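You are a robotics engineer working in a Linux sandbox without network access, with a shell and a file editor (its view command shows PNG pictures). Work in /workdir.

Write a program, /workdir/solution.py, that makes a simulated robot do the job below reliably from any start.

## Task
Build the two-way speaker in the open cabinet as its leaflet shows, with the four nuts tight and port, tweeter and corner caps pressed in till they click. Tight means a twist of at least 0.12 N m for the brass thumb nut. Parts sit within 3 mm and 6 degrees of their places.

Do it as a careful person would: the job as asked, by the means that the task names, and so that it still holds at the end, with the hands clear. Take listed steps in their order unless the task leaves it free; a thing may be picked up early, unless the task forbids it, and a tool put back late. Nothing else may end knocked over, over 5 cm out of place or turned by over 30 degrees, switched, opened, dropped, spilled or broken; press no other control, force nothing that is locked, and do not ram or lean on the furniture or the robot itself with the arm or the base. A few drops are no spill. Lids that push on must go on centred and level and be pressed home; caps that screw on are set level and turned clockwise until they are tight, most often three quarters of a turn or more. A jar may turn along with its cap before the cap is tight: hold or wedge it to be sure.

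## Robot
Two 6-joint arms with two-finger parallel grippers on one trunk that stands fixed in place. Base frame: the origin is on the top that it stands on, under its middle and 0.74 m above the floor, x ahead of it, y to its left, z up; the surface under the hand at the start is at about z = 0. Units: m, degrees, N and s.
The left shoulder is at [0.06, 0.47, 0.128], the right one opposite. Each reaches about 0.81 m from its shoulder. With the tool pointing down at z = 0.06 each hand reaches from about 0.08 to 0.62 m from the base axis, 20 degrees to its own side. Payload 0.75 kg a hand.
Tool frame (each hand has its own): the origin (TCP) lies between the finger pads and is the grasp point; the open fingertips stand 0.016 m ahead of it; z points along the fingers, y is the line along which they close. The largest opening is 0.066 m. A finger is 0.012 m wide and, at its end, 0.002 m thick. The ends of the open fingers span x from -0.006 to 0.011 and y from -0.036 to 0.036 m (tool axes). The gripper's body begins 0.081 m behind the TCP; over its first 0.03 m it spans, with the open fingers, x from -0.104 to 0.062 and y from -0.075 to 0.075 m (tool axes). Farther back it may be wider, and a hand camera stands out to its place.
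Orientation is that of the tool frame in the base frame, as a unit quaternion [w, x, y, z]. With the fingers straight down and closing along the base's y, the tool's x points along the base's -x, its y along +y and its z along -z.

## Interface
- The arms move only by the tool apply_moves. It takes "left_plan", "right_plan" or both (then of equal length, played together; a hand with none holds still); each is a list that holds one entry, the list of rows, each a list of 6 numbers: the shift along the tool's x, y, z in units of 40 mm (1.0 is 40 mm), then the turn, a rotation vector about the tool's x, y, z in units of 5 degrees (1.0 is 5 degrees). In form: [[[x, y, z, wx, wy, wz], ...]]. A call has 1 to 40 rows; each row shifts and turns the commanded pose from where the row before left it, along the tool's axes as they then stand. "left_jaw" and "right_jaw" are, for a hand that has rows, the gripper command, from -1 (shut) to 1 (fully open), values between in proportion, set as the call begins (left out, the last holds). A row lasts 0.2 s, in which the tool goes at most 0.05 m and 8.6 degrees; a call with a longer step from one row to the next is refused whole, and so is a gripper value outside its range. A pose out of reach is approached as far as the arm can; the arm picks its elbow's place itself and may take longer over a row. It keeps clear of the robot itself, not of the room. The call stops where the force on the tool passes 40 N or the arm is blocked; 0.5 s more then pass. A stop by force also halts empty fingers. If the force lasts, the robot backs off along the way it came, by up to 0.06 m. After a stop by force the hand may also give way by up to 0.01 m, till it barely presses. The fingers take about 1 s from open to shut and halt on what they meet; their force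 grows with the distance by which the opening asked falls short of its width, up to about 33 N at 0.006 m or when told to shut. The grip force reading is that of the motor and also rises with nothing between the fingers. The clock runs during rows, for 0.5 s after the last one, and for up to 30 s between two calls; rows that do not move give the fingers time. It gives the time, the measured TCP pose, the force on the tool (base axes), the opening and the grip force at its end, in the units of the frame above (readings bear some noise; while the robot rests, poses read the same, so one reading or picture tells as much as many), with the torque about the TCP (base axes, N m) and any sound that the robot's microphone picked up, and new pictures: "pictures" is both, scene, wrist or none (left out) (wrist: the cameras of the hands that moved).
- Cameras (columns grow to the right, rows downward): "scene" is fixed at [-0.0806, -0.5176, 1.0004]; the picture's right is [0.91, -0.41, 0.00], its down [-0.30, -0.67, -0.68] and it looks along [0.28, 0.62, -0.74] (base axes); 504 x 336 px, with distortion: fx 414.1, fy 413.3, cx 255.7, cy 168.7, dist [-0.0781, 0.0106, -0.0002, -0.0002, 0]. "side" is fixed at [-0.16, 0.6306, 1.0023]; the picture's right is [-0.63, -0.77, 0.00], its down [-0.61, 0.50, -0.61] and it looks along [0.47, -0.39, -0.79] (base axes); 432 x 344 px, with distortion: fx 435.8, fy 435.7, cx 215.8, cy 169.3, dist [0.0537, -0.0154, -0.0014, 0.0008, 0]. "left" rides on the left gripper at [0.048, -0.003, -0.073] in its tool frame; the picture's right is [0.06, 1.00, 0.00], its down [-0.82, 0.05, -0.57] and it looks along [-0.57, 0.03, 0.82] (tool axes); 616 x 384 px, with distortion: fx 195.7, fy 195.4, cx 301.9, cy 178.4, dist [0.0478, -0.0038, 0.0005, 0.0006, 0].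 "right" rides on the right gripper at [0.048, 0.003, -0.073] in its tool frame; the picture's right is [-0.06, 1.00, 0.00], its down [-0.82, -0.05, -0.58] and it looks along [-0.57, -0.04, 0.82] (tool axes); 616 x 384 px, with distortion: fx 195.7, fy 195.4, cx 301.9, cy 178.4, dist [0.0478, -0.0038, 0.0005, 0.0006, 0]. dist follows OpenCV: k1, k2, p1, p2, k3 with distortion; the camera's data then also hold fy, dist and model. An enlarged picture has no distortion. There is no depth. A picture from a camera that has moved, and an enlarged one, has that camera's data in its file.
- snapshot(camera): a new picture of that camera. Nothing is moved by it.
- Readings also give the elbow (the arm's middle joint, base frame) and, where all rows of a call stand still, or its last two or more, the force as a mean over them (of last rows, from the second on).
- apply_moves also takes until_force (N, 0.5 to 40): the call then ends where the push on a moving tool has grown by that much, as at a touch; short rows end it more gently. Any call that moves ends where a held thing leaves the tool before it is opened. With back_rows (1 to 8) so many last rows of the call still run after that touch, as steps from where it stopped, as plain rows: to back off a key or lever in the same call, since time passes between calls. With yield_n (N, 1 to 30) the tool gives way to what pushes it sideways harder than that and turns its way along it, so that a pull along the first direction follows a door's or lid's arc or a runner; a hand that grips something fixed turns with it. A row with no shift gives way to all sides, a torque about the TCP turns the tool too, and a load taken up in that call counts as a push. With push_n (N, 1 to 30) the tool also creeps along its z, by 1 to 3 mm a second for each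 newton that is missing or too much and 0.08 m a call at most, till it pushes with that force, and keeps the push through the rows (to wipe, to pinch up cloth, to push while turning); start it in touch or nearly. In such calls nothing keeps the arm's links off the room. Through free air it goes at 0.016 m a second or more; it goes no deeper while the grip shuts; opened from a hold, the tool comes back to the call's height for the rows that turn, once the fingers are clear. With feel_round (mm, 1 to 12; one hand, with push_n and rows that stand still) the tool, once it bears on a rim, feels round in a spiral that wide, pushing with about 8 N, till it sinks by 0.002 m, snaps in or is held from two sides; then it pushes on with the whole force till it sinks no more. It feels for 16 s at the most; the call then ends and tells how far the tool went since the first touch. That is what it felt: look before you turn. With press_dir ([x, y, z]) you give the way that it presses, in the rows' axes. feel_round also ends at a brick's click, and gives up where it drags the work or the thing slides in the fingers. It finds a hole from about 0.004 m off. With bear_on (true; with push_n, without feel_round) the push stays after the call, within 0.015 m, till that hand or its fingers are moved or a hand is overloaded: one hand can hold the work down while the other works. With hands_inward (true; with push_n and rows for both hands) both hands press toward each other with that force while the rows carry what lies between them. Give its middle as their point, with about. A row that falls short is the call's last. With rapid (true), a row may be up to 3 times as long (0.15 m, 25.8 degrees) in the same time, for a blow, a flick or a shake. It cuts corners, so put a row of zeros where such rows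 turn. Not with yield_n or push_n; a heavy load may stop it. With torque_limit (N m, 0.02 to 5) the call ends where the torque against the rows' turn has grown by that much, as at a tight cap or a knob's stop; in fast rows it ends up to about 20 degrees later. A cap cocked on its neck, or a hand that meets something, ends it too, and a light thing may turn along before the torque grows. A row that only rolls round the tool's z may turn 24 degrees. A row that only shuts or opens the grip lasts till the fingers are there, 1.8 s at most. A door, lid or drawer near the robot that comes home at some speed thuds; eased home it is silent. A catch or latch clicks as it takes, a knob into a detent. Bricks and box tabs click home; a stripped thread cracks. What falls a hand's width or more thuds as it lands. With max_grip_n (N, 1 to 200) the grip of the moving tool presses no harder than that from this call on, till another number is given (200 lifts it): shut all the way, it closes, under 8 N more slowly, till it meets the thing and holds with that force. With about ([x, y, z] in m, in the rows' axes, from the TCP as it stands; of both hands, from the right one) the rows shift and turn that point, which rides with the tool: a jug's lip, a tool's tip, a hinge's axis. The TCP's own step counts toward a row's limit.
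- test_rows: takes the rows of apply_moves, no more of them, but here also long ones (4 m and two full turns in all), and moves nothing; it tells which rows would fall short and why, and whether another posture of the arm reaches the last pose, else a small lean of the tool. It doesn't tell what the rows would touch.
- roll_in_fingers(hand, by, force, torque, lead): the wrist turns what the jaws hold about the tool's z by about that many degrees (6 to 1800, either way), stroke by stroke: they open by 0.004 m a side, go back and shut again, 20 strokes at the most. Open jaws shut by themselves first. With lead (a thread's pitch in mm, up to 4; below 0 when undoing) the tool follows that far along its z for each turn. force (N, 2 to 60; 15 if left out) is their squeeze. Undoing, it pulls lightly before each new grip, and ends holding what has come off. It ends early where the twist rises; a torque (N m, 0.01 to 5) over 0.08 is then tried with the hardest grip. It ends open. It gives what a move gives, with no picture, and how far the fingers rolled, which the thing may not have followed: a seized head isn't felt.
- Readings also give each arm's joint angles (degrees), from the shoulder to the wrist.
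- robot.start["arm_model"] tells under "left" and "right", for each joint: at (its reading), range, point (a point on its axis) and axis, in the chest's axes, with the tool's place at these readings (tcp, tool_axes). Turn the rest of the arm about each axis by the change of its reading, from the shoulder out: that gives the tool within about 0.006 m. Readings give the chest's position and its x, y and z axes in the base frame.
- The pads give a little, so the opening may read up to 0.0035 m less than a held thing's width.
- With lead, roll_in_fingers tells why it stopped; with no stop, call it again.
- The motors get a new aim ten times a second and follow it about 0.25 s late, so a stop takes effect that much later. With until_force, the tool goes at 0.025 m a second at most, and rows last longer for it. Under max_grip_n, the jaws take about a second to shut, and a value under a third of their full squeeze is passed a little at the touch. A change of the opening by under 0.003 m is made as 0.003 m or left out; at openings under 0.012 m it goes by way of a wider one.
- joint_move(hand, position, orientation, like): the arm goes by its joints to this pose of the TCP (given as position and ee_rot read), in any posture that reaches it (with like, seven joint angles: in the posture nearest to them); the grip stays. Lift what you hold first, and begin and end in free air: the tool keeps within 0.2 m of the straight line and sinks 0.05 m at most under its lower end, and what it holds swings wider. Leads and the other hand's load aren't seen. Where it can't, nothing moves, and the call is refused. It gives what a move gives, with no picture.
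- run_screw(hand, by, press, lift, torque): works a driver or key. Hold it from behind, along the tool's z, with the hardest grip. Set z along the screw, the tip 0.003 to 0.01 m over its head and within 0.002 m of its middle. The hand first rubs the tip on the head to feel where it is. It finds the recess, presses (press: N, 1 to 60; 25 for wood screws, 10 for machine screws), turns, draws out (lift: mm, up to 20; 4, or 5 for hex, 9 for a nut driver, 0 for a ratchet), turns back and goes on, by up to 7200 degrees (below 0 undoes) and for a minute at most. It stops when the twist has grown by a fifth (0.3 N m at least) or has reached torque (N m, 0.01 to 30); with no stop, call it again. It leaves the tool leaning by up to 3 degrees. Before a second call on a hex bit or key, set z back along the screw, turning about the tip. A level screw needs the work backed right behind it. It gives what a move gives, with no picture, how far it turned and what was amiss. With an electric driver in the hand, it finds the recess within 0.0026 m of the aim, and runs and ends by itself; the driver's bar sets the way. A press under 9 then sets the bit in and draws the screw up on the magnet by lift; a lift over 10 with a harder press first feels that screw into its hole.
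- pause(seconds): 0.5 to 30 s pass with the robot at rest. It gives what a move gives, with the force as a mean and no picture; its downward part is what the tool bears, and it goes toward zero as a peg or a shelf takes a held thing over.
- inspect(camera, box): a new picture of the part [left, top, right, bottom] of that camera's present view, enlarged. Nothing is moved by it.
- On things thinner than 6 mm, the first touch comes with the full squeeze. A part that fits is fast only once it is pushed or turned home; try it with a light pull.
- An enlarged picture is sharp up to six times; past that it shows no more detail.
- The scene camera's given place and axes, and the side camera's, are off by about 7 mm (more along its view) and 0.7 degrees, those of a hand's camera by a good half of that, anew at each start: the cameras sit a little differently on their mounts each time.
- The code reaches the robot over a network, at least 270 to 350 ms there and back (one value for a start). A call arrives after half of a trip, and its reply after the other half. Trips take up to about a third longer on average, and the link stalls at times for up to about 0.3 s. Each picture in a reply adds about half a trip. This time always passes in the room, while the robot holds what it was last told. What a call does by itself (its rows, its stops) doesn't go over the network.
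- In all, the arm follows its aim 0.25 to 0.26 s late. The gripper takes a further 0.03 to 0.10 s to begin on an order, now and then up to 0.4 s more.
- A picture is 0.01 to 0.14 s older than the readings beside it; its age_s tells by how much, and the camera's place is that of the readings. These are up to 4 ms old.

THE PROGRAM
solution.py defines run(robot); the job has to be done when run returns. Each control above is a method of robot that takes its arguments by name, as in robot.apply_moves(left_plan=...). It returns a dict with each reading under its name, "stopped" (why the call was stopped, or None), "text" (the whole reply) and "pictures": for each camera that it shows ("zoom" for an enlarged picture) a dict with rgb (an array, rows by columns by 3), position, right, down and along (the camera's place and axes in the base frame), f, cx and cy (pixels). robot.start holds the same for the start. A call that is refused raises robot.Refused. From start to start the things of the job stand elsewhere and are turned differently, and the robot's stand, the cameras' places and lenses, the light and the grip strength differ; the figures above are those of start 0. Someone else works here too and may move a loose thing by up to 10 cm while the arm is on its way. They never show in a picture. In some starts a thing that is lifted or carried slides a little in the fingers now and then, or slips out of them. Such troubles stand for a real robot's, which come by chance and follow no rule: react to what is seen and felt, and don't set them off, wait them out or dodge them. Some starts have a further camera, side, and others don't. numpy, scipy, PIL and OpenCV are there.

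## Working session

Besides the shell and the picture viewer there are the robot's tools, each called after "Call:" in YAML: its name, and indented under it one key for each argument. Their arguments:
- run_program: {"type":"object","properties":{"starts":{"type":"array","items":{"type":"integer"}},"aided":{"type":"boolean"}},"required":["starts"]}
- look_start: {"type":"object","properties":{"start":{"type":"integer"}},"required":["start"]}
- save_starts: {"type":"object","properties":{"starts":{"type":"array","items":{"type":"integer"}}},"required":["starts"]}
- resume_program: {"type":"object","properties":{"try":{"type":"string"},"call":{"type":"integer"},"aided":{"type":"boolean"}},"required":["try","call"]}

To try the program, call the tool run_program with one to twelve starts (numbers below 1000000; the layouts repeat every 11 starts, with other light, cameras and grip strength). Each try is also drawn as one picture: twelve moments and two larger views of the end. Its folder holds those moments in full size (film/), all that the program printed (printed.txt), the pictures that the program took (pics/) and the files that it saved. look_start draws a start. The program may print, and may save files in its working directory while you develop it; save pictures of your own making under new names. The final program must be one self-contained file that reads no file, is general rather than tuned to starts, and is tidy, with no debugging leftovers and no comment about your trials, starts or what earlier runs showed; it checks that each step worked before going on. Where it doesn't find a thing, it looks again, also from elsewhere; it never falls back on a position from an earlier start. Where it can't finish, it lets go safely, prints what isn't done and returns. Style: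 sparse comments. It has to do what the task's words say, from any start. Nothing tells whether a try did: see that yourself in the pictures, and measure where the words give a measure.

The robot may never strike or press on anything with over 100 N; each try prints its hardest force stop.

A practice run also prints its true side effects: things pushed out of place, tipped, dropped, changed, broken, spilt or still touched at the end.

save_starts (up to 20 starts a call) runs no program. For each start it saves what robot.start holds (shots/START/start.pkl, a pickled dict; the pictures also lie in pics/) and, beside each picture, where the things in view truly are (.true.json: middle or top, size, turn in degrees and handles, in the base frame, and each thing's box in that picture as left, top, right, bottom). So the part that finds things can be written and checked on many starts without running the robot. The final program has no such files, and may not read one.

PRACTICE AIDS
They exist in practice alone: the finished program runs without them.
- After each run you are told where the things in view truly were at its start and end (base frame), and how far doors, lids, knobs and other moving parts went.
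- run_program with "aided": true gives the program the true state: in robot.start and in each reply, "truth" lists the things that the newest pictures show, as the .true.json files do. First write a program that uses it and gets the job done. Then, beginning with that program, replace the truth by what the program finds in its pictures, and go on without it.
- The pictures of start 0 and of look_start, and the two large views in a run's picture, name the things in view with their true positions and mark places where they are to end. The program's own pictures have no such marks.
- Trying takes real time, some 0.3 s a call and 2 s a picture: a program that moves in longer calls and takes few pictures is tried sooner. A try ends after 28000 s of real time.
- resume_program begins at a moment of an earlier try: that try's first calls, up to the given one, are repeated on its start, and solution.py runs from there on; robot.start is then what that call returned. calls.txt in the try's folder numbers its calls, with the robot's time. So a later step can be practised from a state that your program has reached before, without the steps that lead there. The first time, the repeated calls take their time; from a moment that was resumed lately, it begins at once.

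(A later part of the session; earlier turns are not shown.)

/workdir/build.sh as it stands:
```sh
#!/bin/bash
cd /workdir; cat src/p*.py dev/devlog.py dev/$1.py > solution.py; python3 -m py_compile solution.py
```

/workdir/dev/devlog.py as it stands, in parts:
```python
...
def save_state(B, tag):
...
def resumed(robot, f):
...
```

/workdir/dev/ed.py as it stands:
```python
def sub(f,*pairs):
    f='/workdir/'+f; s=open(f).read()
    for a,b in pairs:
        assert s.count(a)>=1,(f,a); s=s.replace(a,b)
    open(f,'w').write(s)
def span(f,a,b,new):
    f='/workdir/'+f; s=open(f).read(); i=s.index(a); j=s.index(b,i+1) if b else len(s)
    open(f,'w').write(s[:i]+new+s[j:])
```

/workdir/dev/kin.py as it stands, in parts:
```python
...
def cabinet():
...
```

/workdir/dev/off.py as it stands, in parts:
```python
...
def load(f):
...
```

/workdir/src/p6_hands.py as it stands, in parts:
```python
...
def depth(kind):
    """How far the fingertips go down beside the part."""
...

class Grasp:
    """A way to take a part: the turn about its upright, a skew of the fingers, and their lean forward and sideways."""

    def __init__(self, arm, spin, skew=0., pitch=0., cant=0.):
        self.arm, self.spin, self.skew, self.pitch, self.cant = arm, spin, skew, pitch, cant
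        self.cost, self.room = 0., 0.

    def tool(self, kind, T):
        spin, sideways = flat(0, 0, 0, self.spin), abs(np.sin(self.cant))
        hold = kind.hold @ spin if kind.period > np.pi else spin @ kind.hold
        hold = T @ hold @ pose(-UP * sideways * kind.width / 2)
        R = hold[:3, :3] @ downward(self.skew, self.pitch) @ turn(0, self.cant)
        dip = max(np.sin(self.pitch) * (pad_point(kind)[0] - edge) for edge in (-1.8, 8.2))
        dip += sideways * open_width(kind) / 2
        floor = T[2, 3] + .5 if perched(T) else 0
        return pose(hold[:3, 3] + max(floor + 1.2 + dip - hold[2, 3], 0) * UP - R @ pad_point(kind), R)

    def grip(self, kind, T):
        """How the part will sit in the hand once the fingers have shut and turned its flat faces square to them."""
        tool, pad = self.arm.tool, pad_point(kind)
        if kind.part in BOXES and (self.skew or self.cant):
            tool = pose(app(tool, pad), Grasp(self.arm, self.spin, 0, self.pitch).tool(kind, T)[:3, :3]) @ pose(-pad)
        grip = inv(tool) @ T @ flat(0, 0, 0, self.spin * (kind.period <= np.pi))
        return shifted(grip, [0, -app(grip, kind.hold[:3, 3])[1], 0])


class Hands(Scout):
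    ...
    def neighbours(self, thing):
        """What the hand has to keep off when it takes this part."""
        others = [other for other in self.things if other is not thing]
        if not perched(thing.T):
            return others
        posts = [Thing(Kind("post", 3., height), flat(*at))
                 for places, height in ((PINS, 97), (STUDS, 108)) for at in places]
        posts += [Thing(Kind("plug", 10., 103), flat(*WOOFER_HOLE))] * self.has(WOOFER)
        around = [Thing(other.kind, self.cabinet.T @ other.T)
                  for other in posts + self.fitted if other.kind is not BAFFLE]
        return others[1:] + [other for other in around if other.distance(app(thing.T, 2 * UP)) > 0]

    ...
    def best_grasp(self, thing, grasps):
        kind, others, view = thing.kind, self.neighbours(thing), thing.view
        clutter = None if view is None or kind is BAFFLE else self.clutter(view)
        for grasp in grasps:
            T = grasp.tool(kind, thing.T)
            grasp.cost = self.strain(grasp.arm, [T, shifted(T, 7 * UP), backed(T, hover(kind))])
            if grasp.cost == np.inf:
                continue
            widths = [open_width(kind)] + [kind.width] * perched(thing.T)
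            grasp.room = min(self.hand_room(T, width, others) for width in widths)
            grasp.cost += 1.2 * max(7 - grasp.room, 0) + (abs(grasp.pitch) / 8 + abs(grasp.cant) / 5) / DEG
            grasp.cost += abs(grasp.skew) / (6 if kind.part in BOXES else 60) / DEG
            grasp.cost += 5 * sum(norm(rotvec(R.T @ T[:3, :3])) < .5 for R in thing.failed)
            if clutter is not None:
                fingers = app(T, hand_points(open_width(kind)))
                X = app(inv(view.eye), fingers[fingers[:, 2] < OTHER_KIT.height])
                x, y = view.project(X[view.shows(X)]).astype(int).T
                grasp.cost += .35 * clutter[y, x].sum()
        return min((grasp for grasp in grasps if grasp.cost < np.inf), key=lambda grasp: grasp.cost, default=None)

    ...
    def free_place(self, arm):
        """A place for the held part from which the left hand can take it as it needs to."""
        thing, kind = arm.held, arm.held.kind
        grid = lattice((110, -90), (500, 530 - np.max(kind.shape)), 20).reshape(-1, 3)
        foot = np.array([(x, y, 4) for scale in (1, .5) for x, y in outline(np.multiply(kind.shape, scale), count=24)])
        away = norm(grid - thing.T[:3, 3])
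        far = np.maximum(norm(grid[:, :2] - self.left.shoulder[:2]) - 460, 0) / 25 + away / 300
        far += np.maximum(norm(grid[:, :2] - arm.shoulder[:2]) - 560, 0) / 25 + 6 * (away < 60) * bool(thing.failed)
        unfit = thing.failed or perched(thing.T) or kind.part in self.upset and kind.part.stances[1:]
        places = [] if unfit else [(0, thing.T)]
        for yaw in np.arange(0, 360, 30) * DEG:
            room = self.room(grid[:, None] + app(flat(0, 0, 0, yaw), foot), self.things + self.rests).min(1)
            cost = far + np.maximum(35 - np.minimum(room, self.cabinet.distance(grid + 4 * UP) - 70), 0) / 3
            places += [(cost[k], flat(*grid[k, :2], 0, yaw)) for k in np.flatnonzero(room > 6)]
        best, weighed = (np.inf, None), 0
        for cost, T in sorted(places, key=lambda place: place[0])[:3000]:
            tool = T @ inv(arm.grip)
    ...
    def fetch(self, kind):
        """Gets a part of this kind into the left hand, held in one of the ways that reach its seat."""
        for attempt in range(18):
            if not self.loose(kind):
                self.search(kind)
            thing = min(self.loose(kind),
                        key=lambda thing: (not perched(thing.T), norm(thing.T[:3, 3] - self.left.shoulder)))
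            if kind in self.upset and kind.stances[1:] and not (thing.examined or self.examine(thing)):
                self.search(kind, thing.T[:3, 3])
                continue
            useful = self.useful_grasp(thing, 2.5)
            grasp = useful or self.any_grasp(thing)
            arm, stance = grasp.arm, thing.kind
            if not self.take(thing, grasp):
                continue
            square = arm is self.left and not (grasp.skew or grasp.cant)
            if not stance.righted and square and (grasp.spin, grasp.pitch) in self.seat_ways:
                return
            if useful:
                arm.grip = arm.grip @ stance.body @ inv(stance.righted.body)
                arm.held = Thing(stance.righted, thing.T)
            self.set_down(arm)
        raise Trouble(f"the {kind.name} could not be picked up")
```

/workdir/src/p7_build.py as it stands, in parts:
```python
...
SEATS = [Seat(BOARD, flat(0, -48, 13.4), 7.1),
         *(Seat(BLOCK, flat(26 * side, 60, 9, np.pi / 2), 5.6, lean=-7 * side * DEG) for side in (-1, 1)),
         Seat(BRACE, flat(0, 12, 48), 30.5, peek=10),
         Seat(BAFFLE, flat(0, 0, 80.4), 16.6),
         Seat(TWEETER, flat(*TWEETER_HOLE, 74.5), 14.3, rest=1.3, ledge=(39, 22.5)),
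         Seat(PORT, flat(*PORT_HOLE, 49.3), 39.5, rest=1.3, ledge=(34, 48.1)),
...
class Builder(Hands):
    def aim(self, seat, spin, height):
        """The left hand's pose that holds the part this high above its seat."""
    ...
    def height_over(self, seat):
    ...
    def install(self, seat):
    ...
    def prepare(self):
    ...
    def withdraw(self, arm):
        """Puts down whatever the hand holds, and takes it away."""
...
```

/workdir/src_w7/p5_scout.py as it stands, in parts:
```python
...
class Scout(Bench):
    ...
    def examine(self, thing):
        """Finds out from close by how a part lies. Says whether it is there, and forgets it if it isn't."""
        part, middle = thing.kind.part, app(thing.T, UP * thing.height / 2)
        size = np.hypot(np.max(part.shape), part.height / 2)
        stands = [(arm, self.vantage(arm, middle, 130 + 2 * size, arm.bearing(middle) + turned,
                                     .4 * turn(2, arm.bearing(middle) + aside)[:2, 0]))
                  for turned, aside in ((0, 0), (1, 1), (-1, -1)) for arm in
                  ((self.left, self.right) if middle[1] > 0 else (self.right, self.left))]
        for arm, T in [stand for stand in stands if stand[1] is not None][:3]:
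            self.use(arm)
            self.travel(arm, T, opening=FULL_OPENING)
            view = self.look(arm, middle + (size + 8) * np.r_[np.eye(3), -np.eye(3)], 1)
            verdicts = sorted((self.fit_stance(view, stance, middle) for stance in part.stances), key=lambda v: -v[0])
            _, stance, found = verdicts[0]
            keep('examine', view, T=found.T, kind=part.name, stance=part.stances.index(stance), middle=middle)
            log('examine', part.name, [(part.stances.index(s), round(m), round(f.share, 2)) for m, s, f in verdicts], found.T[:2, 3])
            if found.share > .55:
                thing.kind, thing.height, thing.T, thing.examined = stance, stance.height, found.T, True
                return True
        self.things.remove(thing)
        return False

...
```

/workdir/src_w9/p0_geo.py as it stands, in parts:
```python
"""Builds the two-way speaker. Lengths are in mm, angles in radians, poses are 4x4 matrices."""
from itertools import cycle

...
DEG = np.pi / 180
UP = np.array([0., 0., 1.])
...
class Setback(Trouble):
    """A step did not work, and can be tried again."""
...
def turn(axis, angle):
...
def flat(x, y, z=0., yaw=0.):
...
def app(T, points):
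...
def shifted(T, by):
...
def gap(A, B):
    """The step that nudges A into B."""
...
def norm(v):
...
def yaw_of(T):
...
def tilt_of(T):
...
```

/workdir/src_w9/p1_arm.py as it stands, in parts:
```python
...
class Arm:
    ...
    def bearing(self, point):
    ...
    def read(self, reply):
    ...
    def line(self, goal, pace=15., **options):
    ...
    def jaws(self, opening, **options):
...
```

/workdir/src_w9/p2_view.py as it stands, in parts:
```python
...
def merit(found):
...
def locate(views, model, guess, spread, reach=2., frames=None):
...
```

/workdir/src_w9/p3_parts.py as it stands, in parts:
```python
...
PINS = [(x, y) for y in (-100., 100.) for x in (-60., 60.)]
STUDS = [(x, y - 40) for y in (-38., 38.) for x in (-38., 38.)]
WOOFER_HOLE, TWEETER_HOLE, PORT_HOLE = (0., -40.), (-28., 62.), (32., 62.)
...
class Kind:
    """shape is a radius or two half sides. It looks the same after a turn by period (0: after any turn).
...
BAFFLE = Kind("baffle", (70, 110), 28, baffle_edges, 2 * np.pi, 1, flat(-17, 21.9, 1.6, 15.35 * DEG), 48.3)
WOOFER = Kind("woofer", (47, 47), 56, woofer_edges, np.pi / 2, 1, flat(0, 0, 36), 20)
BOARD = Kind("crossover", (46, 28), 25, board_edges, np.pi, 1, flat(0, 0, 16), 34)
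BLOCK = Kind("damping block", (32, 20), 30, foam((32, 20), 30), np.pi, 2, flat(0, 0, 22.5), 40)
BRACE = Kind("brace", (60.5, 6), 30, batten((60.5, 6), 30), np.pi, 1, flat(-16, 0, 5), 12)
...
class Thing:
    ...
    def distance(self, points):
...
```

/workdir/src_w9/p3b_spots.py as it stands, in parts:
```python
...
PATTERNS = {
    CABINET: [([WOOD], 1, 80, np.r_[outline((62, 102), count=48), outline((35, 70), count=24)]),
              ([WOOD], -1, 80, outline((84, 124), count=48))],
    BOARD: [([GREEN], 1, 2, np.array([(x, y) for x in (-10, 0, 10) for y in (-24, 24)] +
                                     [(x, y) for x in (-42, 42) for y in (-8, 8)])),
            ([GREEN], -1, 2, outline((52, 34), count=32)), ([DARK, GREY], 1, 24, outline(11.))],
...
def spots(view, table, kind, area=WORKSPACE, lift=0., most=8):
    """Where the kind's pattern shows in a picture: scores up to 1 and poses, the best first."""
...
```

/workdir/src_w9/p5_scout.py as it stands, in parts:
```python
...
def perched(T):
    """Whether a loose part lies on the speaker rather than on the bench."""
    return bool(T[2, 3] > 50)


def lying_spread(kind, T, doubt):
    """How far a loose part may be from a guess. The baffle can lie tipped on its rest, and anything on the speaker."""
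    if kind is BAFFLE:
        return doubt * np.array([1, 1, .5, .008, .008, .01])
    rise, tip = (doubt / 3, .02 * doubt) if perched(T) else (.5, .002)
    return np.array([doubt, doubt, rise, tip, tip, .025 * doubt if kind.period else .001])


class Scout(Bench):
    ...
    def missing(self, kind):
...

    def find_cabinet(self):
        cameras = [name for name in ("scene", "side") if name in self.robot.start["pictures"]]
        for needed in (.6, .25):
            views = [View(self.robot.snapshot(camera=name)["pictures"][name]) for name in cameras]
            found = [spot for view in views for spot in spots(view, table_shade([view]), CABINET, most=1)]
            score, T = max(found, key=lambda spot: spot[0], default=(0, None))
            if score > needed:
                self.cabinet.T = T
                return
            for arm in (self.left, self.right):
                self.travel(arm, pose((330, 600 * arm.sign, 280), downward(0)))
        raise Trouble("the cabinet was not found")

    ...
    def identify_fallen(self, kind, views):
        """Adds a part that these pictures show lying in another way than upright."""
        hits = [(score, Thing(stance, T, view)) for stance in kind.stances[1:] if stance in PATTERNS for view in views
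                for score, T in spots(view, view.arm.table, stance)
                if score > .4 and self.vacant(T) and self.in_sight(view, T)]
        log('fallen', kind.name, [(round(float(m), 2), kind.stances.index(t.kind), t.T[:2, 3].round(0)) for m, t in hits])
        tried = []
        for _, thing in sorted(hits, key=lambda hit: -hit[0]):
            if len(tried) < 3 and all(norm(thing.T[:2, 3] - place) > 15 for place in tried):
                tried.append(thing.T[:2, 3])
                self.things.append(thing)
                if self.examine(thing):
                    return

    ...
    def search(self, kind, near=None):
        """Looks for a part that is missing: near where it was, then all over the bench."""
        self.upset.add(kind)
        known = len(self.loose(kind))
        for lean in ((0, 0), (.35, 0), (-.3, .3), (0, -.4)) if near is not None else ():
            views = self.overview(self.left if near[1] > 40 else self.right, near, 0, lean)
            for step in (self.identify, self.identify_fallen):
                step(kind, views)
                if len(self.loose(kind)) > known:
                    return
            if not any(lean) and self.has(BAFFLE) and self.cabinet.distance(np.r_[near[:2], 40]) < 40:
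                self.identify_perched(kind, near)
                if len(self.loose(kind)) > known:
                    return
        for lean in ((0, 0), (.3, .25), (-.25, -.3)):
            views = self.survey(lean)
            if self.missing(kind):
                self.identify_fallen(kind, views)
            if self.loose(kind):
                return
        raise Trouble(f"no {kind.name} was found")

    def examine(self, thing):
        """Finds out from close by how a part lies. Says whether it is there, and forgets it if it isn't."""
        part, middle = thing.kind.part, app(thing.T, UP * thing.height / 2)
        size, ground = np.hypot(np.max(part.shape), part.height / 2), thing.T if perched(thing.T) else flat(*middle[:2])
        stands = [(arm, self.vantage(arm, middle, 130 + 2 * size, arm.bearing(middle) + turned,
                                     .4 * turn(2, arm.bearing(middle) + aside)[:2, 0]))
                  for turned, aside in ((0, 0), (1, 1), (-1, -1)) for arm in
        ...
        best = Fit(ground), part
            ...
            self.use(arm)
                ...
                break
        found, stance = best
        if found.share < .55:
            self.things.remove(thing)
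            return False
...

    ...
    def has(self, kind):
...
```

View /tmp/m.png

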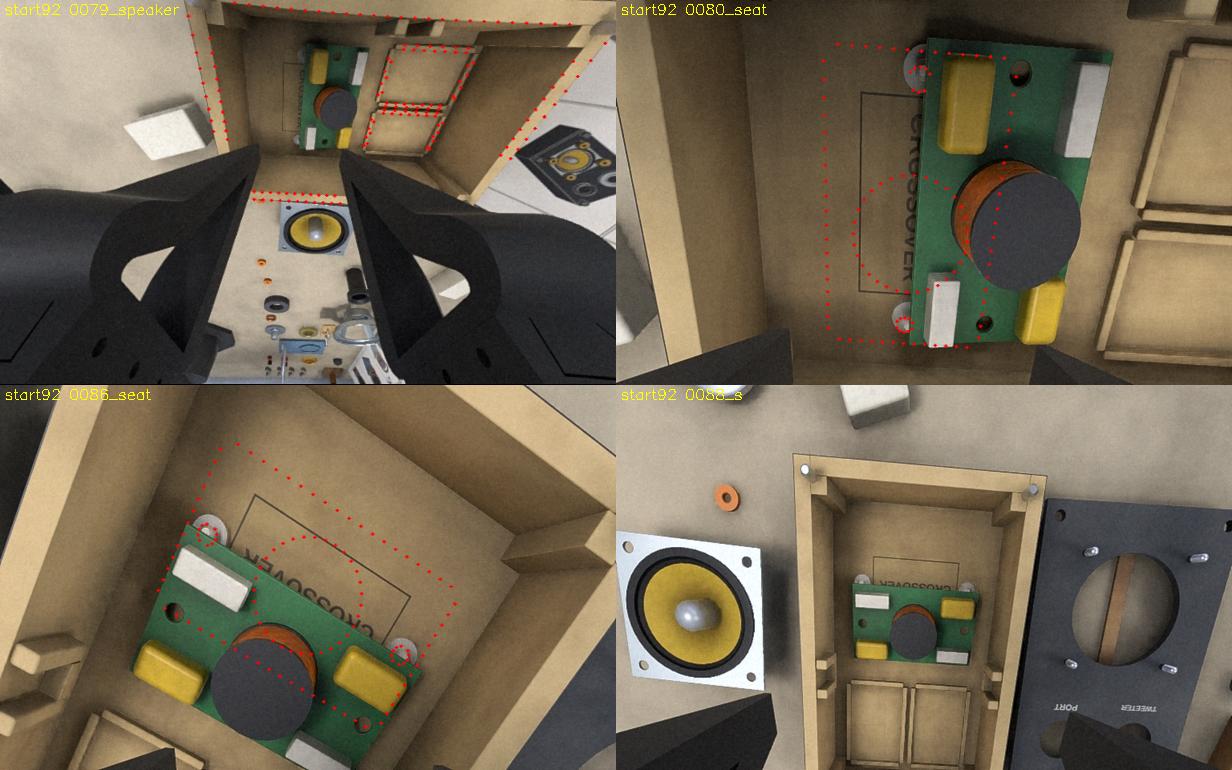

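```bash
cd /workdir && cat src/p3b_spots.py; cat > /tmp/t3.py <<'E'
exec(open('/workdir/dev/off.py').read())
for f,k in [('038_start92/k/0088_s.pkl',BOARD),('038_start92/k/0090_s.pkl',BOARD),('037_start92/k/0159_s.pkl',BLOCK),('037_start92/k/0161_s.pkl',BLOCK),('037_start92/k/0159_s.pkl',BRACE)]:
    v=load('/workdir/runs/'+f); print(f,k.name,[(round(float(s),2),T[:2,3].round(),round(yaw_of(T)/DEG)) for s,T in spots(v,v.arm.table,k)][:4])
v=load('/workdir/runs/038_start92/k/0088_s.pkl'); t=time.time()
for i in range(10): locate([v],BOARD.edges,flat(342,191,11,1.5),lying_spread(BOARD,flat(0,0,80),5))
print((time.time()-t)/10)
E
python3 /tmp/t3.py
```

```text
# ---------------------------------------------------------------- finding things by their colours

# A paint is a range of lightness, red over green and green over blue, all as logarithms relative to the table.
WOOD = (-1.3, .05, .11), (.5, .25, .42)
DARK = (-9, -.2, -.3), (-.45, .02, -.04)
GREY = (-.5, -.17, -.32), (.5, -.03, -.11)
WHITE = (-.02, -.1, -.14), (.8, .02, -.025)
PAPER = (-.7, -.3, -.4), (.8, .02, -.035)
GREEN = (-1.5, -2, -.2), (.3, -.17, .6)
BRASS = (-1, -.12, .33), (.6, .21, 2)
ORANGE = (-1, .23, .1), (.6, 1, 2)
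BEECH = (-.8, .11, .1), (.3, .23, .36)
GLARE = (.12, -.16, -.05), (.9, .2, .6)
SHADOW = (-9, -1, -1), (-.35, 1, 2)


def outline(shape, at=(0, 0), count=16):
    return rim(shape, 0, ANY, at, count)[:, :2]


HOLES = np.vstack([outline(33., WOOFER_HOLE), outline(10., TWEETER_HOLE, 8), outline(10., PORT_HOLE, 8)])
FLANGE = np.array([(a * x, b * y) for a in (-1, 1) for b in (-1, 1) for x, y in ((43, 30), (30, 43))])

# A pattern is a list of terms: paints, whether they must be there or not, a height, and points at that height.
PATTERNS = {
    CABINET: [([WOOD], 1, 80, np.r_[outline((62, 102), count=48), outline((35, 70), count=24)]),
              ([WOOD], -1, 80, outline((84, 124), count=48))],
    BOARD: [([GREEN], 1, 2, np.array([(x, y) for x in (-10, 0, 10) for y in (-24, 24)] +
                                     [(x, y) for x in (-42, 42) for y in (-8, 8)])),
            ([GREEN], -1, 2, outline((52, 34), count=32)), ([DARK, GREY], 1, 24, outline(11.))],
    BLOCK: [([WHITE], 1, 30, np.r_[outline((28, 16), count=24), outline((16, 6))]),
            ([WHITE], -1, 30, outline((41, 29), count=32))],
    BRACE: [([BEECH], 1, 30, outline((55, 2), count=48)), ([BEECH], -1, 30, outline((68, 24), count=48))],
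    BAFFLE: [([DARK], 1, 20, np.r_[outline((65, 105), count=48), outline(46., WOOFER_HOLE)]), ([DARK], -1, 20, HOLES),
             ([DARK], -1, 20, outline((78, 118), count=48))],
    TWEETER: [([GREY], 1, 22, outline(20.)), ([DARK], 1, 25, outline(8.)), ([GREY], -1, 22, outline(33.))],
    PORT: [([DARK], 1, 48, np.r_[outline(18.), outline(13.)]), ([DARK], -1, 48, outline(27.))],
    WOOFER: [([BRASS], 1, 42, outline(26.)), ([DARK], 1, 49, outline(38.)),
             ([GREY, WHITE], 1, 45, FLANGE)],
    WASHER: [([ORANGE], 1, 5, outline(5.6)), ([ORANGE], -1, 5, outline(12.5))],
    NUT: [([BRASS, GLARE], 1, 12, outline(7.)), ([BRASS], -1, 12, outline(17.)),
          ([SHADOW, BRASS], 1, 12, np.zeros((1, 2)))],
    CAP: [([GREY], 1, 13, np.r_[outline(6.), outline(2.5, count=4)]), ([GREY, DARK], -1, 13, outline(16.))],
}
PATTERNS.update({
    stance: [(paints, 1, .6 * stance.height, outline(np.multiply(stance.shape, .5))),
             (paints, -1, .6 * stance.height, outline(np.add(stance.shape, 7 + stance.height / 4)))]
    for part, paints in ((BLOCK, [WHITE]), (BRACE, [BEECH]), (TWEETER, [GREY, DARK]), (PORT, [DARK]),
                         (NUT, [BRASS]), (CAP, [GREY])) for stance in part.stances[1:] if stance.height < 50})
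WORKSPACE = (-20, -230), (730, 680)


def shades(colours):
    r, g, b = np.moveaxis(np.log(colours + 8), -1, 0)
    return np.stack([(r + g + b) / 3, r - g, g - b], -1)


def painted(view, points, table, paints):
    """How well each point's colour fits one of the paints, from -1 to 1. Glare may clip a warm colour to white."""
    X = app(inv(view.eye), points)
    colours = view.sample(view.project(X), .8)
    clipped = np.clip((colours[..., 1:] - 238) / 14, 0, 1)
    shade = shades(colours) - table
    guesses = shade, shade + .6 * table * np.concatenate([np.zeros_like(shade[..., :1]), clipped], -1)
    inside = [(np.minimum(guess - low, high - guess) / (.1, .02, .025)).min(-1)
              for low, high in paints for guess in guesses]
    return np.clip(np.max(inside, 0), -1, 1) * view.shows(X)


def lattice(low, high, step):
    xs, ys = (np.arange(a, b, step, dtype=np.float32) for a, b in zip(low, high))
    return np.stack(np.meshgrid(xs, ys, np.float32(0), indexing="ij"), -1)[:, :, 0]


def table_shade(views):
    """The most common colour of the bench in these pictures."""
    grid = lattice((60, -200), (540, 420), 6)
    seen = []
    for view in views:
        X = app(inv(view.eye), grid)
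        seen.append(shades(view.sample(view.project(X), .8))[view.shows(X)])
    seen = np.concatenate(seen)
    scaled = seen[::len(seen) // 1500 + 1] / [.22, .025, .035]
    near = norm(scaled[:, None] - scaled) < 1
    lit = scaled[:, 0] > np.median(scaled[:, 0]) - .5
    return scaled[near[(near.sum(1) * lit).argmax()]].mean(0) * [.22, .025, .035]


def spots(view, table, kind, area=WORKSPACE, lift=0., most=8):
    """Where the kind's pattern shows in a picture: scores up to 1 and poses, the best first."""
    step = 2 if np.max(kind.shape) < 65 else 4
    margin = np.max(kind.shape) + 24
    low, high = np.array(area[0]) - margin, np.array(area[1]) + margin
    coarse = lattice(low, high, 20)
    coarse = coarse[view.shows(app(inv(view.eye), coarse + UP * lift))]
    if len(coarse) < 2:
        return []
    grid, layers = lattice(np.maximum(coarse.min(0)[:2] - 20, low), np.minimum(coarse.max(0)[:2] + 20, high), step), []
    for paints, sign, z, _ in PATTERNS[kind]:
        layers.append((sign * painted(view, grid + UP * (z + lift), table, paints)).astype(np.float32))
    yaws = np.arange(0, kind.period, min(6 / np.max(kind.shape), .2) * step / 2) if kind.period else [0.]
    scores = []
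    for yaw in yaws:
        terms = []
        for layer, (_, _, _, points) in zip(layers, PATTERNS[kind]):
            cells = np.rint(points @ turn(2, yaw)[:2, :2].T / step).astype(int)
            reach = abs(cells).max()
            kernel = np.zeros((2 * reach + 1,) * 2, np.float32)
            np.add.at(kernel, tuple((cells + reach).T), 1 / len(cells))
            terms.append(cv2.filter2D(layer, -1, kernel, borderType=cv2.BORDER_CONSTANT))
        scores.append((np.mean(terms, 0) + np.min(terms, 0)) / 2)
    best = np.max(scores, 0) * ((grid[..., :2] > area[0]) & (grid[..., :2] < area[1])).all(-1)
    found = []
    while len(found) < most and best.max() > .2:
        i, j = np.unravel_index(best.argmax(), best.shape)
        near = norm(grid - grid[i, j]) < 1.5 * np.min(kind.shape) + 8
        x, y, _ = grid[near & (best > best[i, j] - .04)].mean(0)
        found.append((best[i, j], flat(x, y, lift, yaws[np.argmax([score[i, j] for score in scores])])))
        best[near] = 0
    return found
038_start92/k/0088_s.pkl crossover [(1.0, array([346., 190.]), 90)]
038_start92/k/0090_s.pkl crossover [(0.57, array([356., 186.]), 90)]
037_start92/k/0159_s.pkl damping block [(0.71, array([420., 228.]), 0), (0.57, array([550., 210.]), 97), (0.51, array([553., 116.]), 118), (0.48, array([546., 303.]), 54)]
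037_start92/k/0161_s.pkl damping block [(0.79, array([422., 228.]), 0), (0.62, array([544., 212.]), 86), (0.54, array([555., 114.]), 140), (0.52, array([544., 303.]), 86)]
037_start92/k/0159_s.pkl brace [(0.54, array([472., 192.]), 91), (0.54, array([411., 138.]), 0), (0.47, array([398., 138.]), 0), (0.46, array([470., 176.]), 91)]
0.19305951595306398
```

```bash
cd /workdir && python3 - <<'E'
exec(open('dev/ed.py').read())
sub('src/p5_scout.py',
('''    """Whether a loose part lies on the speaker rather than on the bench."""''','''    """Whether a loose part lies on top of the speaker."""'''),
("if perched(T) else (.5, .002)","if T[2, 3] > 5 else (.5, .002)"),
('''    def find_cabinet(self):''','''    def aboard(self, thing):
        """Whether a loose part lies in or on the speaker rather than on the bench."""
        return bool(perched(thing.T) or self.cabinet.distance(np.r_[thing.T[:2, 3], 40]) < -8)

    def find_cabinet(self):'''),
('''        tried = []
        for _, thing in sorted(hits, key=lambda hit: -hit[0]):
            if len(tried) < 3 and all(norm(thing.T[:2, 3] - place) > 15 for place in tried):
                tried.append(thing.T[:2, 3])
''','''        self.examine_hits(hits)

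    def identify_inside(self, kind, views):
        """Adds a part that these pictures show lying in the open cabinet, or across it."""
        if kind is BAFFLE or self.has(BAFFLE):
            return
        corners, hits = self.cabinet.corners()[:, :2], []
        taken = [app(self.cabinet.T, thing.T[:3, 3]) for thing in self.fitted if thing.kind is kind]
        for view, stance, lift in product(views, filter(PATTERNS.get, kind.stances), (11, 21, 38, 58, 79)):
            for _, T in spots(view, view.arm.table, stance, (corners.min(0), corners.max(0)), lift, 3):
                found = locate([view], stance.edges, T, lying_spread(stance, T, 7))
                thing = Thing(stance, found.T)
                if found.share > .45 and self.aboard(thing) and all(norm(found.T[:3, 3] - at) > 22 for at in taken):
                    hits.append((merit(found), thing))
        log('inside', kind.name, [(round(float(m)), kind.stances.index(t.kind), gap(self.cabinet.T, t.T)[:3].round(0), round(tilt_of(t.T) / DEG)) for m, t in sorted(hits, key=lambda h: -h[0])[:6]])
        self.examine_hits(hits)

    def examine_hits(self, hits):
        """Adds the first of the likeliest few things that is really there."""
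        tried = []
        for _, thing in sorted(hits, key=lambda hit: -hit[0]):
            if len(tried) < 3 and all(norm(thing.T[:3, 3] - place) > 15 for place in tried):
                tried.append(thing.T[:3, 3])
'''),
("for step in (self.identify, self.identify_fallen):","for step in (self.identify, self.identify_fallen, self.identify_inside):"),
('''            if self.missing(kind):
                self.identify_fallen(kind, views)
''','''            for step in (self.identify_fallen, self.identify_inside):
                if self.missing(kind):
                    step(kind, views)
'''),
('''        size, ground = np.hypot(np.max(part.shape), part.height / 2), thing.T if perched(thing.T) else flat(*middle[:2])
''','''        size, ground = np.hypot(np.max(part.shape), part.height / 2), flat(*middle[:2])
        ground, lean = (thing.T, .4 if self.has(BAFFLE) else .1) if self.aboard(thing) else (ground, .4)
'''),
(".4 * turn(2, arm.bearing(middle) + aside)","lean * turn(2, arm.bearing(middle) + aside)"))
sub('src/p0_geo.py',("from itertools import cycle","from itertools import cycle, product"))
span('src/p6_hands.py','        if not perched(thing.T):\n            return others','        around = [','''        if not self.aboard(thing):
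            return others
        posts = pillars(3., 97, PINS) + (pillars(3., 108, STUDS) if self.has(BAFFLE) else WALLS)
        posts += pillars(10., 103, [WOOFER_HOLE] * self.has(WOOFER))
''')
sub('src/p6_hands.py',
("[kind.width] * perched(thing.T)","[kind.width] * self.aboard(thing)"),
("thing.failed or perched(thing.T) or","thing.failed or self.aboard(thing) or"),
("(not perched(thing.T), norm","(not self.aboard(thing), norm"),
('''class Grasp:''','''def pillars(shape, height, places):
    return [Thing(Kind("pillar", shape, height), flat(*at)) for at in places]


WALLS = (pillars((4.5, 110), 80, [(-65.5, 0), (65.5, 0)]) + pillars((70, 4.5), 80, [(0, -105.5), (0, 105.5)]) +
         pillars((5, 14), 80, [(-57, 12), (57, 12)]) + pillars((9, 9), 80, PINS))


class Grasp:'''))
E
grep -n "perched(" src/*.py; cat > dev/fall.py <<'E'
def main(robot):
    f, n = open('/workdir/dev/resume.txt').read().split()
    if f == '-': B = Builder(robot); B.prepare(); save_state(B, 'survey')
    else: B = resumed(robot, f)
    rnd = np.random.default_rng(int(robot.start['left_position'][1] * 1e4 + robot.start['right_position'][2] * 1e7) % 100000)
    bring_over, done = Builder.bring_over, set()
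    def s(B, seat):
        spin = bring_over(B, seat)
        if id(seat) in done or seat.kind in (BAFFLE,): return spin
        done.add(id(seat)); arm = B.left
        h = rnd.uniform(seat.entry + 8, B.height_over(seat)); off = np.r_[rnd.normal(size=2) * (1.5 if B.has(BAFFLE) or seat.kind is BRACE else 4), 0]
        arm.line(shifted(B.aim(seat, spin, h), off), 6)
        thing, arm.held = arm.held, None
        arm.jaws(arm.opening + 8); arm.line(shifted(arm.tool, UP * (depth(seat.kind) + 6)), 8); arm.held = thing
        log('DROPPED', seat.kind.name, h, off)
        raise Setback('test drop')
    Builder.bring_over = s
    try:
        for seat in SEATS[len(B.fitted):int(n)]:
            B.install(seat); save_state(B, seat.kind.name.split()[-1])
        print('DONE')
    except Trouble as t:
        log('TROUBLE', t); print('TROUBLE', len(B.fitted), t)
    finally: Builder.bring_over = bring_over
    B.withdraw(B.left); B.withdraw(B.right)
E
cat > /tmp/t4.py <<'E'
exec(open('/workdir/dev/off.py').read())
def log(*a): print(*a)
for f,k in [('038_start92/k/0088_s.pkl',BOARD),('038_start92/k/0090_s.pkl',BOARD),('037_start92/k/0159_s.pkl',BLOCK),('038_start92/k/0088_s.pkl',BLOCK),('037_start92/k/0159_s.pkl',BRACE),('038_start92/k/0088_s.pkl',BRACE)]:
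    v=load('/workdir/runs/'+f); B=Builder(FakeRobot); B.cabinet.T=load('/workdir/runs/038_start92/k/0085_speaker.pkl').d['T']; B.examine=lambda t:False
    t=time.time(); B.identify_inside(k,[v]); print(round(time.time()-t,1))
E
python3 /tmp/t4.py
```

```text
src/p5_scout.py:8:def perched(T):
src/p5_scout.py:31:        return bool(perched(thing.T) or self.cabinet.distance(np.r_[thing.T[:2, 3], 40]) < -8)
src/p5_scout.py:155:    def identify_perched(self, kind, near):
src/p5_scout.py:191:                self.identify_perched(kind, near)
src/p5_scout.py:234:        model = plain(stance.likeness) if perched(ground) else stance.likeness
src/p5_scout.py:243:        model = plain(thing.kind.edges) if perched(thing.T) else thing.kind.edges
src/p6_hands.py:56:        floor = T[2, 3] + .5 if perched(T) else 0
inside crossover [(66, 0, array([ -1., -21.,  18.]), 13), (63, 0, array([ -1., -21.,  16.]), 13)]
0.9
inside crossover [(36, 0, array([ -1., -22.,  17.]), 14), (16, 0, array([ -1., -20.,  15.]), 13)]
0.9
inside damping block [(58, 0, array([-42.,  57.,   7.]), 5), (40, 2, array([-34.,  59.,  20.]), 9), (20, 2, array([-38., -48.,  58.]), 8), (17, 2, array([-36.,  58.,  16.]), 1), (17, 2, array([-45.,  58.,  38.]), 10), (8, 0, array([-39.,  51.,  58.]), 2)]
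1.6
inside damping block []
0.6
inside brace [(19, 0, array([34., 38., 81.]), 15), (18, 2, array([52., 63., 36.]), 16), (13, 0, array([35., 14., 80.]), 16), (12, 0, array([33., 45., 79.]), 16), (10, 2, array([61., 71., 14.]), 3), (9, 0, array([39., 44., 59.]), 23)]
4.6
inside brace [(22, 0, array([  -1., -103.,   58.]), 4), (19, 0, array([   6., -100.,   79.]), 11), (16, 0, array([ -7., -99.,  79.]), 10), (14, 0, array([   1., -103.,   58.]), 6), (-4, 0, array([-60., -35.,  80.]), 6), (-15, 2, array([ 12., -98.,  58.]), 1)]
4.5
```

```bash
cd /workdir && python3 - <<'E'
exec(open('dev/ed.py').read())
sub('src/p5_scout.py',
('''    def aboard(self, thing):''','''    def outside(self, point):
        """How far a point lies outside the cabinet, as seen from above."""
        return self.cabinet.distance(np.r_[point[:2], 40])

    def aboard(self, thing):'''),
("self.cabinet.distance(np.r_[thing.T[:2, 3], 40]) < -8)","self.outside(thing.T[:3, 3]) < -8)"),
("self.cabinet.distance(np.r_[near[:2], 40]) < 40","self.outside(near) < 40"),
('''                thing = Thing(stance, found.T)
                if found.share > .45 and self.aboard(thing) and all(norm(found.T[:3, 3] - at) > 22 for at in taken):
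                    hits.append((merit(found), thing))
''','''                at = found.T[:3, 3]
                if found.share > .5 and self.outside(at) < -18 and all(norm(at - other) > 22 for other in taken):
                    hits.append((merit(found), Thing(stance, found.T)))
'''),
('''        size, ground = np.hypot(np.max(part.shape), part.height / 2), flat(*middle[:2])
        ground, lean = (thing.T, .4 if self.has(BAFFLE) else .1) if self.aboard(thing) else (ground, .4)
''','''        size = np.hypot(np.max(part.shape), part.height / 2)
        ground = thing.T if self.aboard(thing) else flat(*middle[:2])
        lean, needed = (.1, .68) if self.aboard(thing) and not self.has(BAFFLE) else (.4, .55)
'''),
("        if found.share < .55:\n            self.things.remove(thing)","        if found.share < needed:\n            self.things.remove(thing)"))
E
echo "- 4" > dev/resume.txt; ./build.sh fall
```

```text
(no output)
```

Call:
run_program:
  starts: [82,83,85,86,90,92]

```text
start 82: the program ran to its end; ended at 595 s after 296 calls; force stops 0; side effects: none; picture: runs/039_start82/film.png
truly, at the start (base frame, m): open speaker cabinet middle [0.367, 0.201, 0.049], turned -95.0 degrees; crossover board middle [0.183, 0.079, 0.013], turned -109.0 degrees; wooden brace middle [0.506, 0.476, 0.015], turned 79.0 degrees; damping block middle [0.451, 0.011, 0.015], turned -91.0 degrees; damping block middle [0.483, -0.071, 0.015], turned 180.0 degrees; speaker baffle middle [0.264, 0.445, 0.026], turned -168.0 degrees; square woofer middle [0.306, 0.042, 0.028], turned 90.0 degrees; orange washer middle [0.155, 0.225, 0.003], turned -145.0 degrees; orange washer middle [0.392, 0.053, 0.003], turned -114.0 degrees; orange washer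 middle [0.321, -0.126, 0.003], turned 48.0 degrees; orange washer middle [0.505, -0.159, 0.003], turned 16.0 degrees; port tube middle [0.56, -0.065, 0.024], turned 93.0 degrees; dome tweeter middle [0.259, -0.137, 0.014], turned -92.0 degrees; brass thumb nut middle [0.389, 0.005, 0.006], turned 81.0 degrees; grey corner cap middle [0.143, 0.328, 0.007], turned -120.0 degrees; brass thumb nut middle [0.414, -0.08, 0.006], turned 84.0 degrees
truly, at the end (base frame, m): open speaker cabinet middle [0.367, 0.201, 0.049], turned -95.0 degrees; crossover board middle [0.319, 0.205, 0.026], turned 85.0 degrees; wooden brace middle [0.379, 0.199, 0.063], turned -95.0 degrees; damping block middle [0.426, 0.222, 0.027], turned 84.0 degrees; damping block middle [0.424, 0.17, 0.024], turned -94.0 degrees; speaker baffle middle [0.264, 0.445, 0.026], turned -168.0 degrees; square woofer middle [0.306, 0.042, 0.028], turned 90.0 degrees; orange washer middle [0.155, 0.225, 0.003], turned -145.0 degrees; orange washer middle [0.392, 0.053, 0.003], turned -114.0 degrees; orange washer middle [0.321, -0.126, 0.003], turned 48.0 degrees; orange washer middle [0.505, -0.159, 0.003], turned 16.0 degrees; port tube middle [0.56, -0.065, 0.024], turned 93.0 degrees; dome tweeter middle [0.259, -0.137, 0.014], turned -92.0 degrees; brass thumb nut middle [0.389, 0.005, 0.006], turned 81.0 degrees; grey corner cap middle [0.143, 0.328, 0.007], turned -120.0 degrees; brass thumb nut middle [0.414, -0.08, 0.006], turned 84.0 degrees
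DONE

start 83: the program ran to its end; ended at 932 s after 407 calls; force stops 9, the hardest at 48 N; side effects: none; picture: runs/039_start83/film.png
truly, at the start (base frame, m): open speaker cabinet middle [0.36, 0.19, 0.049], turned -90.0 degrees; crossover board middle [0.056, 0.12, 0.013], turned -69.0 degrees; wooden brace middle [0.474, 0.506, 0.015], turned 21.0 degrees; damping block middle [0.485, 0.044, 0.015], turned -108.0 degrees; damping block middle [0.387, -0.143, 0.015], turned -149.0 degrees; speaker baffle middle [0.268, 0.355, 0.026], turned -89.0 degrees; square woofer middle [0.381, 0.012, 0.028], turned -93.0 degrees; orange washer middle [0.18, -0.072, 0.003], turned -63.0 degrees; orange washer middle [0.16, 0.025, 0.003], turned -75.0 degrees; orange washer middle [0.212, -0.033, 0.003], turned 27.0 degrees; orange washer middle [0.498, -0.161, 0.003], turned 108.0 degrees; port tube middle [0.542, -0.078, 0.024], turned 75.0 degrees; dome tweeter middle [0.634, -0.11, 0.014], turned -90.0 degrees; brass thumb nut middle [0.165, 0.095, 0.006], turned -171.0 degrees; grey corner cap middle [0.459, 0.308, 0.007], turned 150.0 degrees; brass thumb nut middle [0.306, -0.103, 0.006], turned 69.0 degrees
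truly, at the end (base frame, m): open speaker cabinet middle [0.375, 0.145, 0.049], turned -105.0 degrees; crossover board middle [0.329, 0.158, 0.026], turned 75.0 degrees; wooden brace middle [0.474, 0.506, 0.015], turned 21.0 degrees; damping block middle [0.44, 0.156, 0.024], turned -105.0 degrees; damping block middle [0.426, 0.105, 0.024], turned -105.0 degrees; speaker baffle middle [0.268, 0.355, 0.026], turned -89.0 degrees; square woofer middle [0.381, 0.012, 0.028], turned -93.0 degrees; orange washer middle [0.18, -0.072, 0.003], turned -63.0 degrees; orange washer middle [0.16, 0.025, 0.003], turned -75.0 degrees; orange washer middle [0.212, -0.033, 0.003], turned 27.0 degrees; orange washer middle [0.498, -0.161, 0.003], turned 108.0 degrees; port tube middle [0.542, -0.078, 0.024], turned 75.0 degrees; dome tweeter middle [0.634, -0.11, 0.014], turned -90.0 degrees; brass thumb nut middle [0.165, 0.095, 0.006], turned -171.0 degrees; grey corner cap middle [0.459, 0.308, 0.007], turned 150.0 degrees; brass thumb nut middle [0.306, -0.103, 0.006], turned 69.0 degrees
TROUBLE 2 the damping block is out of reach

start 85: the program ran to its end; ended at 459 s after 247 calls; force stops 0; side effects: none; picture: runs/039_start85/film.png
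truly, at the start (base frame, m): open speaker cabinet middle [0.318, 0.188, 0.049], turned 92.0 degrees; crossover board middle [0.357, -0.172, 0.013], turned 3.0 degrees; wooden brace middle [0.089, 0.258, 0.015], turned 80.0 degrees; damping block middle [0.481, 0.072, 0.015], turned -87.0 degrees; damping block middle [0.494, -0.007, 0.015], turned -108.0 degrees; speaker baffle middle [0.361, 0.401, 0.025], turned -6.0 degrees; square woofer middle [0.357, 0.022, 0.028], turned -91.0 degrees; orange washer middle [0.122, -0.031, 0.003], turned -177.0 degrees; orange washer middle [0.201, 0.017, 0.003], turned -56.0 degrees; orange washer middle [0.135, 0.065, 0.003], turned -159.0 degrees; orange washer middle [0.206, -0.054, 0.003], turned -157.0 degrees; port tube middle [0.336, -0.085, 0.024], turned -63.0 degrees; dome tweeter middle [0.523, -0.119, 0.014], turned -79.0 degrees; brass thumb nut middle [0.087, 0.026, 0.006], turned 155.0 degrees; grey corner cap middle [0.244, 0.472, 0.007], turned -110.0 degrees; brass thumb nut middle [0.506, 0.127, 0.006], turned -142.0 degrees
truly, at the end (base frame, m): open speaker cabinet middle [0.318, 0.188, 0.049], turned 92.0 degrees; crossover board middle [0.366, 0.19, 0.026], turned -87.0 degrees; wooden brace middle [0.306, 0.188, 0.063], turned 93.0 degrees; damping block middle [0.259, 0.16, 0.024], turned -88.0 degrees; damping block middle [0.257, 0.212, 0.024], turned -88.0 degrees; speaker baffle middle [0.361, 0.401, 0.025], turned -6.0 degrees; square woofer middle [0.357, 0.022, 0.028], turned -91.0 degrees; orange washer middle [0.122, -0.031, 0.003], turned -177.0 degrees; orange washer middle [0.201, 0.017, 0.003], turned -56.0 degrees; orange washer middle [0.135, 0.065, 0.003], turned -159.0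 degrees; orange washer middle [0.206, -0.054, 0.003], turned -157.0 degrees; port tube middle [0.336, -0.085, 0.024], turned -63.0 degrees; dome tweeter middle [0.523, -0.119, 0.014], turned -79.0 degrees; brass thumb nut middle [0.087, 0.026, 0.006], turned 155.0 degrees; grey corner cap middle [0.244, 0.472, 0.007], turned -110.0 degrees; brass thumb nut middle [0.506, 0.127, 0.006], turned -142.0 degrees
DONE

start 86: the program ran to its end; ended at 794 s after 385 calls; force stops 3, the hardest at 40 N; side effects: none; picture: runs/039_start86/film.png
truly, at the start (base frame, m): open speaker cabinet middle [0.363, 0.187, 0.049], turned -91.0 degrees; crossover board middle [0.169, 0.126, 0.013], turned -155.0 degrees; wooden brace middle [0.407, 0.505, 0.015], turned -1.0 degrees; damping block middle [0.47, 0.069, 0.015], turned -93.0 degrees; damping block middle [0.473, -0.184, 0.015], turned 99.0 degrees; speaker baffle middle [0.392, 0.36, 0.024], turned -86.0 degrees; square woofer middle [0.327, 0.034, 0.028], turned -94.0 degrees; orange washer middle [0.252, -0.067, 0.003], turned -16.0 degrees; orange washer middle [0.391, -0.068, 0.003], turned 52.0 degrees; orange washer middle [0.035, -0.07, 0.003], turned -39.0 degrees; orange washer middle [0.246, -0.01, 0.003], turned -128.0 degrees; port tube middle [0.126, -0.033, 0.024], turned -129.0 degrees; dome tweeter middle [0.67, -0.062, 0.014], turned 49.0 degrees; brass thumb nut middle [0.419, 0.009, 0.006], turned 117.0 degrees; grey corner cap middle [0.136, 0.266, 0.007], turned -161.0 degrees; brass thumb nut middle [0.141, 0.04, 0.006], turned 55.0 degrees
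truly, at the end (base frame, m): open speaker cabinet middle [0.365, 0.187, 0.049], turned -91.0 degrees; crossover board middle [0.317, 0.189, 0.026], turned -91.0 degrees; wooden brace middle [0.376, 0.187, 0.082], turned -89.0 degrees; damping block middle [0.425, 0.213, 0.024], turned -91.0 degrees; damping block middle [0.425, 0.158, 0.027], turned 89.0 degrees; speaker baffle middle [0.392, 0.36, 0.024], turned -86.0 degrees; square woofer middle [0.327, 0.034, 0.028], turned -94.0 degrees; orange washer middle [0.252, -0.067, 0.003], turned -16.0 degrees; orange washer middle [0.391, -0.068, 0.003], turned 52.0 degrees; orange washer middle [0.035, -0.07, 0.003], turned -39.0 degrees; orange washer middle [0.246, -0.01, 0.003], turned -128.0 degrees; port tube middle [0.126, -0.033, 0.024], turned -129.0 degrees; dome tweeter middle [0.67, -0.062, 0.014], turned 49.0 degrees; brass thumb nut middle [0.419, 0.009, 0.006], turned 117.0 degrees; grey corner cap middle [0.136, 0.266, 0.007], turned -161.0 degrees; brass thumb nut middle [0.141, 0.04, 0.006], turned 55.0 degrees
DONE

start 90: the program ran to its end; ended at 687 s after 358 calls; force stops 0; side effects: none; picture: runs/039_start90/film.png
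truly, at the start (base frame, m): open speaker cabinet middle [0.35, 0.198, 0.049], turned -90.0 degrees; crossover board middle [0.124, -0.151, 0.013], turned 4.0 degrees; wooden brace middle [0.296, 0.49, 0.015], turned 171.0 degrees; damping block middle [0.611, -0.114, 0.015], turned -157.0 degrees; damping block middle [0.485, 0.053, 0.015], turned -95.0 degrees; speaker baffle middle [0.325, 0.366, 0.026], turned -96.0 degrees; square woofer middle [0.335, 0.045, 0.028], turned -54.0 degrees; orange washer middle [0.241, 0.097, 0.003], turned -31.0 degrees; orange washer middle [0.469, 0.003, 0.003], turned 84.0 degrees; orange washer middle [0.254, -0.165, 0.003], turned -127.0 degrees; orange washer middle [0.488, -0.18, 0.003], turned 66.0 degrees; port tube middle [0.363, -0.181, 0.024], turned -68.0 degrees; dome tweeter middle [0.216, -0.082, 0.014], turned -93.0 degrees; brass thumb nut middle [0.462, -0.101, 0.006], turned -41.0 degrees; grey corner cap middle [0.503, 0.388, 0.007], turned -158.0 degrees; brass thumb nut middle [0.326, -0.066, 0.006], turned -162.0 degrees
truly, at the end (base frame, m): open speaker cabinet middle [0.35, 0.198, 0.049], turned -90.0 degrees; crossover board middle [0.303, 0.197, 0.026], turned 89.0 degrees; wooden brace middle [0.362, 0.198, 0.063], turned 90.0 degrees; damping block middle [0.411, 0.172, 0.024], turned -90.0 degrees; damping block middle [0.41, 0.225, 0.024], turned -90.0 degrees; speaker baffle middle [0.325, 0.366, 0.026], turned -96.0 degrees; square woofer middle [0.335, 0.045, 0.028], turned -54.0 degrees; orange washer middle [0.241, 0.097, 0.003], turned -31.0 degrees; orange washer middle [0.469, 0.003, 0.003], turned 84.0 degrees; orange washer middle [0.254, -0.165, 0.003], turned -127.0 degrees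; orange washer middle [0.488, -0.18, 0.003], turned 66.0 degrees; port tube middle [0.363, -0.181, 0.024], turned -68.0 degrees; dome tweeter middle [0.216, -0.082, 0.014], turned -93.0 degrees; brass thumb nut middle [0.462, -0.101, 0.006], turned -41.0 degrees; grey corner cap middle [0.503, 0.388, 0.007], turned -158.0 degrees; brass thumb nut middle [0.326, -0.066, 0.006], turned -162.0 degrees
DONE

start 92: the program ran to its end; ended at 414 s after 209 calls; force stops 0; side effects: none; picture: runs/039_start92/film.png
truly, at the start (base frame, m): open speaker cabinet middle [0.36, 0.19, 0.049], turned -90.0 degrees; crossover board middle [0.161, 0.248, 0.013], turned -158.0 degrees; wooden brace middle [0.455, 0.469, 0.015], turned -8.0 degrees; damping block middle [0.181, 0.151, 0.015], turned 109.0 degrees; damping block middle [0.617, -0.112, 0.015], turned 161.0 degrees; speaker baffle middle [0.358, 0.349, 0.026], turned -89.0 degrees; square woofer middle [0.341, 0.039, 0.028], turned 177.0 degrees; orange washer middle [0.266, -0.169, 0.003], turned 6.0 degrees; orange washer middle [0.257, -0.104, 0.003], turned 25.0 degrees; orange washer middle [0.263, 0.054, 0.003], turned 153.0 degrees; orange washer middle [0.491, -0.075, 0.003], turned 130.0 degrees; port tube middle [0.435, -0.127, 0.024], turned 30.0 degrees; dome tweeter middle [0.186, 0.061, 0.014], turned 168.0 degrees; brass thumb nut middle [0.43, 0.054, 0.006], turned -122.0 degrees; grey corner cap middle [0.274, 0.515, 0.007], turned -4.0 degrees; brass thumb nut middle [0.149, -0.15, 0.006], turned 70.0 degrees
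truly, at the end (base frame, m): open speaker cabinet middle [0.361, 0.19, 0.049], turned -90.0 degrees; crossover board middle [0.313, 0.19, 0.026], turned 90.0 degrees; wooden brace middle [0.373, 0.19, 0.063], turned -90.0 degrees; damping block middle [0.42, 0.221, 0.027], turned 90.0 degrees; damping block middle [0.42, 0.173, 0.028], turned -90.0 degrees; speaker baffle middle [0.358, 0.349, 0.026], turned -89.0 degrees; square woofer middle [0.341, 0.039, 0.028], turned 177.0 degrees; orange washer middle [0.266, -0.169, 0.003], turned 6.0 degrees; orange washer middle [0.257, -0.104, 0.003], turned 25.0 degrees; orange washer middle [0.263, 0.054, 0.003], turned 153.0 degrees; orange washer middle [0.491, -0.075, 0.003], turned 130.0 degrees; port tube middle [0.435, -0.127, 0.024], turned 30.0 degrees; dome tweeter middle [0.186, 0.061, 0.014], turned 168.0 degrees; brass thumb nut middle [0.43, 0.054, 0.006], turned -122.0 degrees; grey corner cap middle [0.274, 0.515, 0.007], turned -4.0 degrees; brass thumb nut middle [0.149, -0.15, 0.006], turned 70.0 degrees
DONE
```

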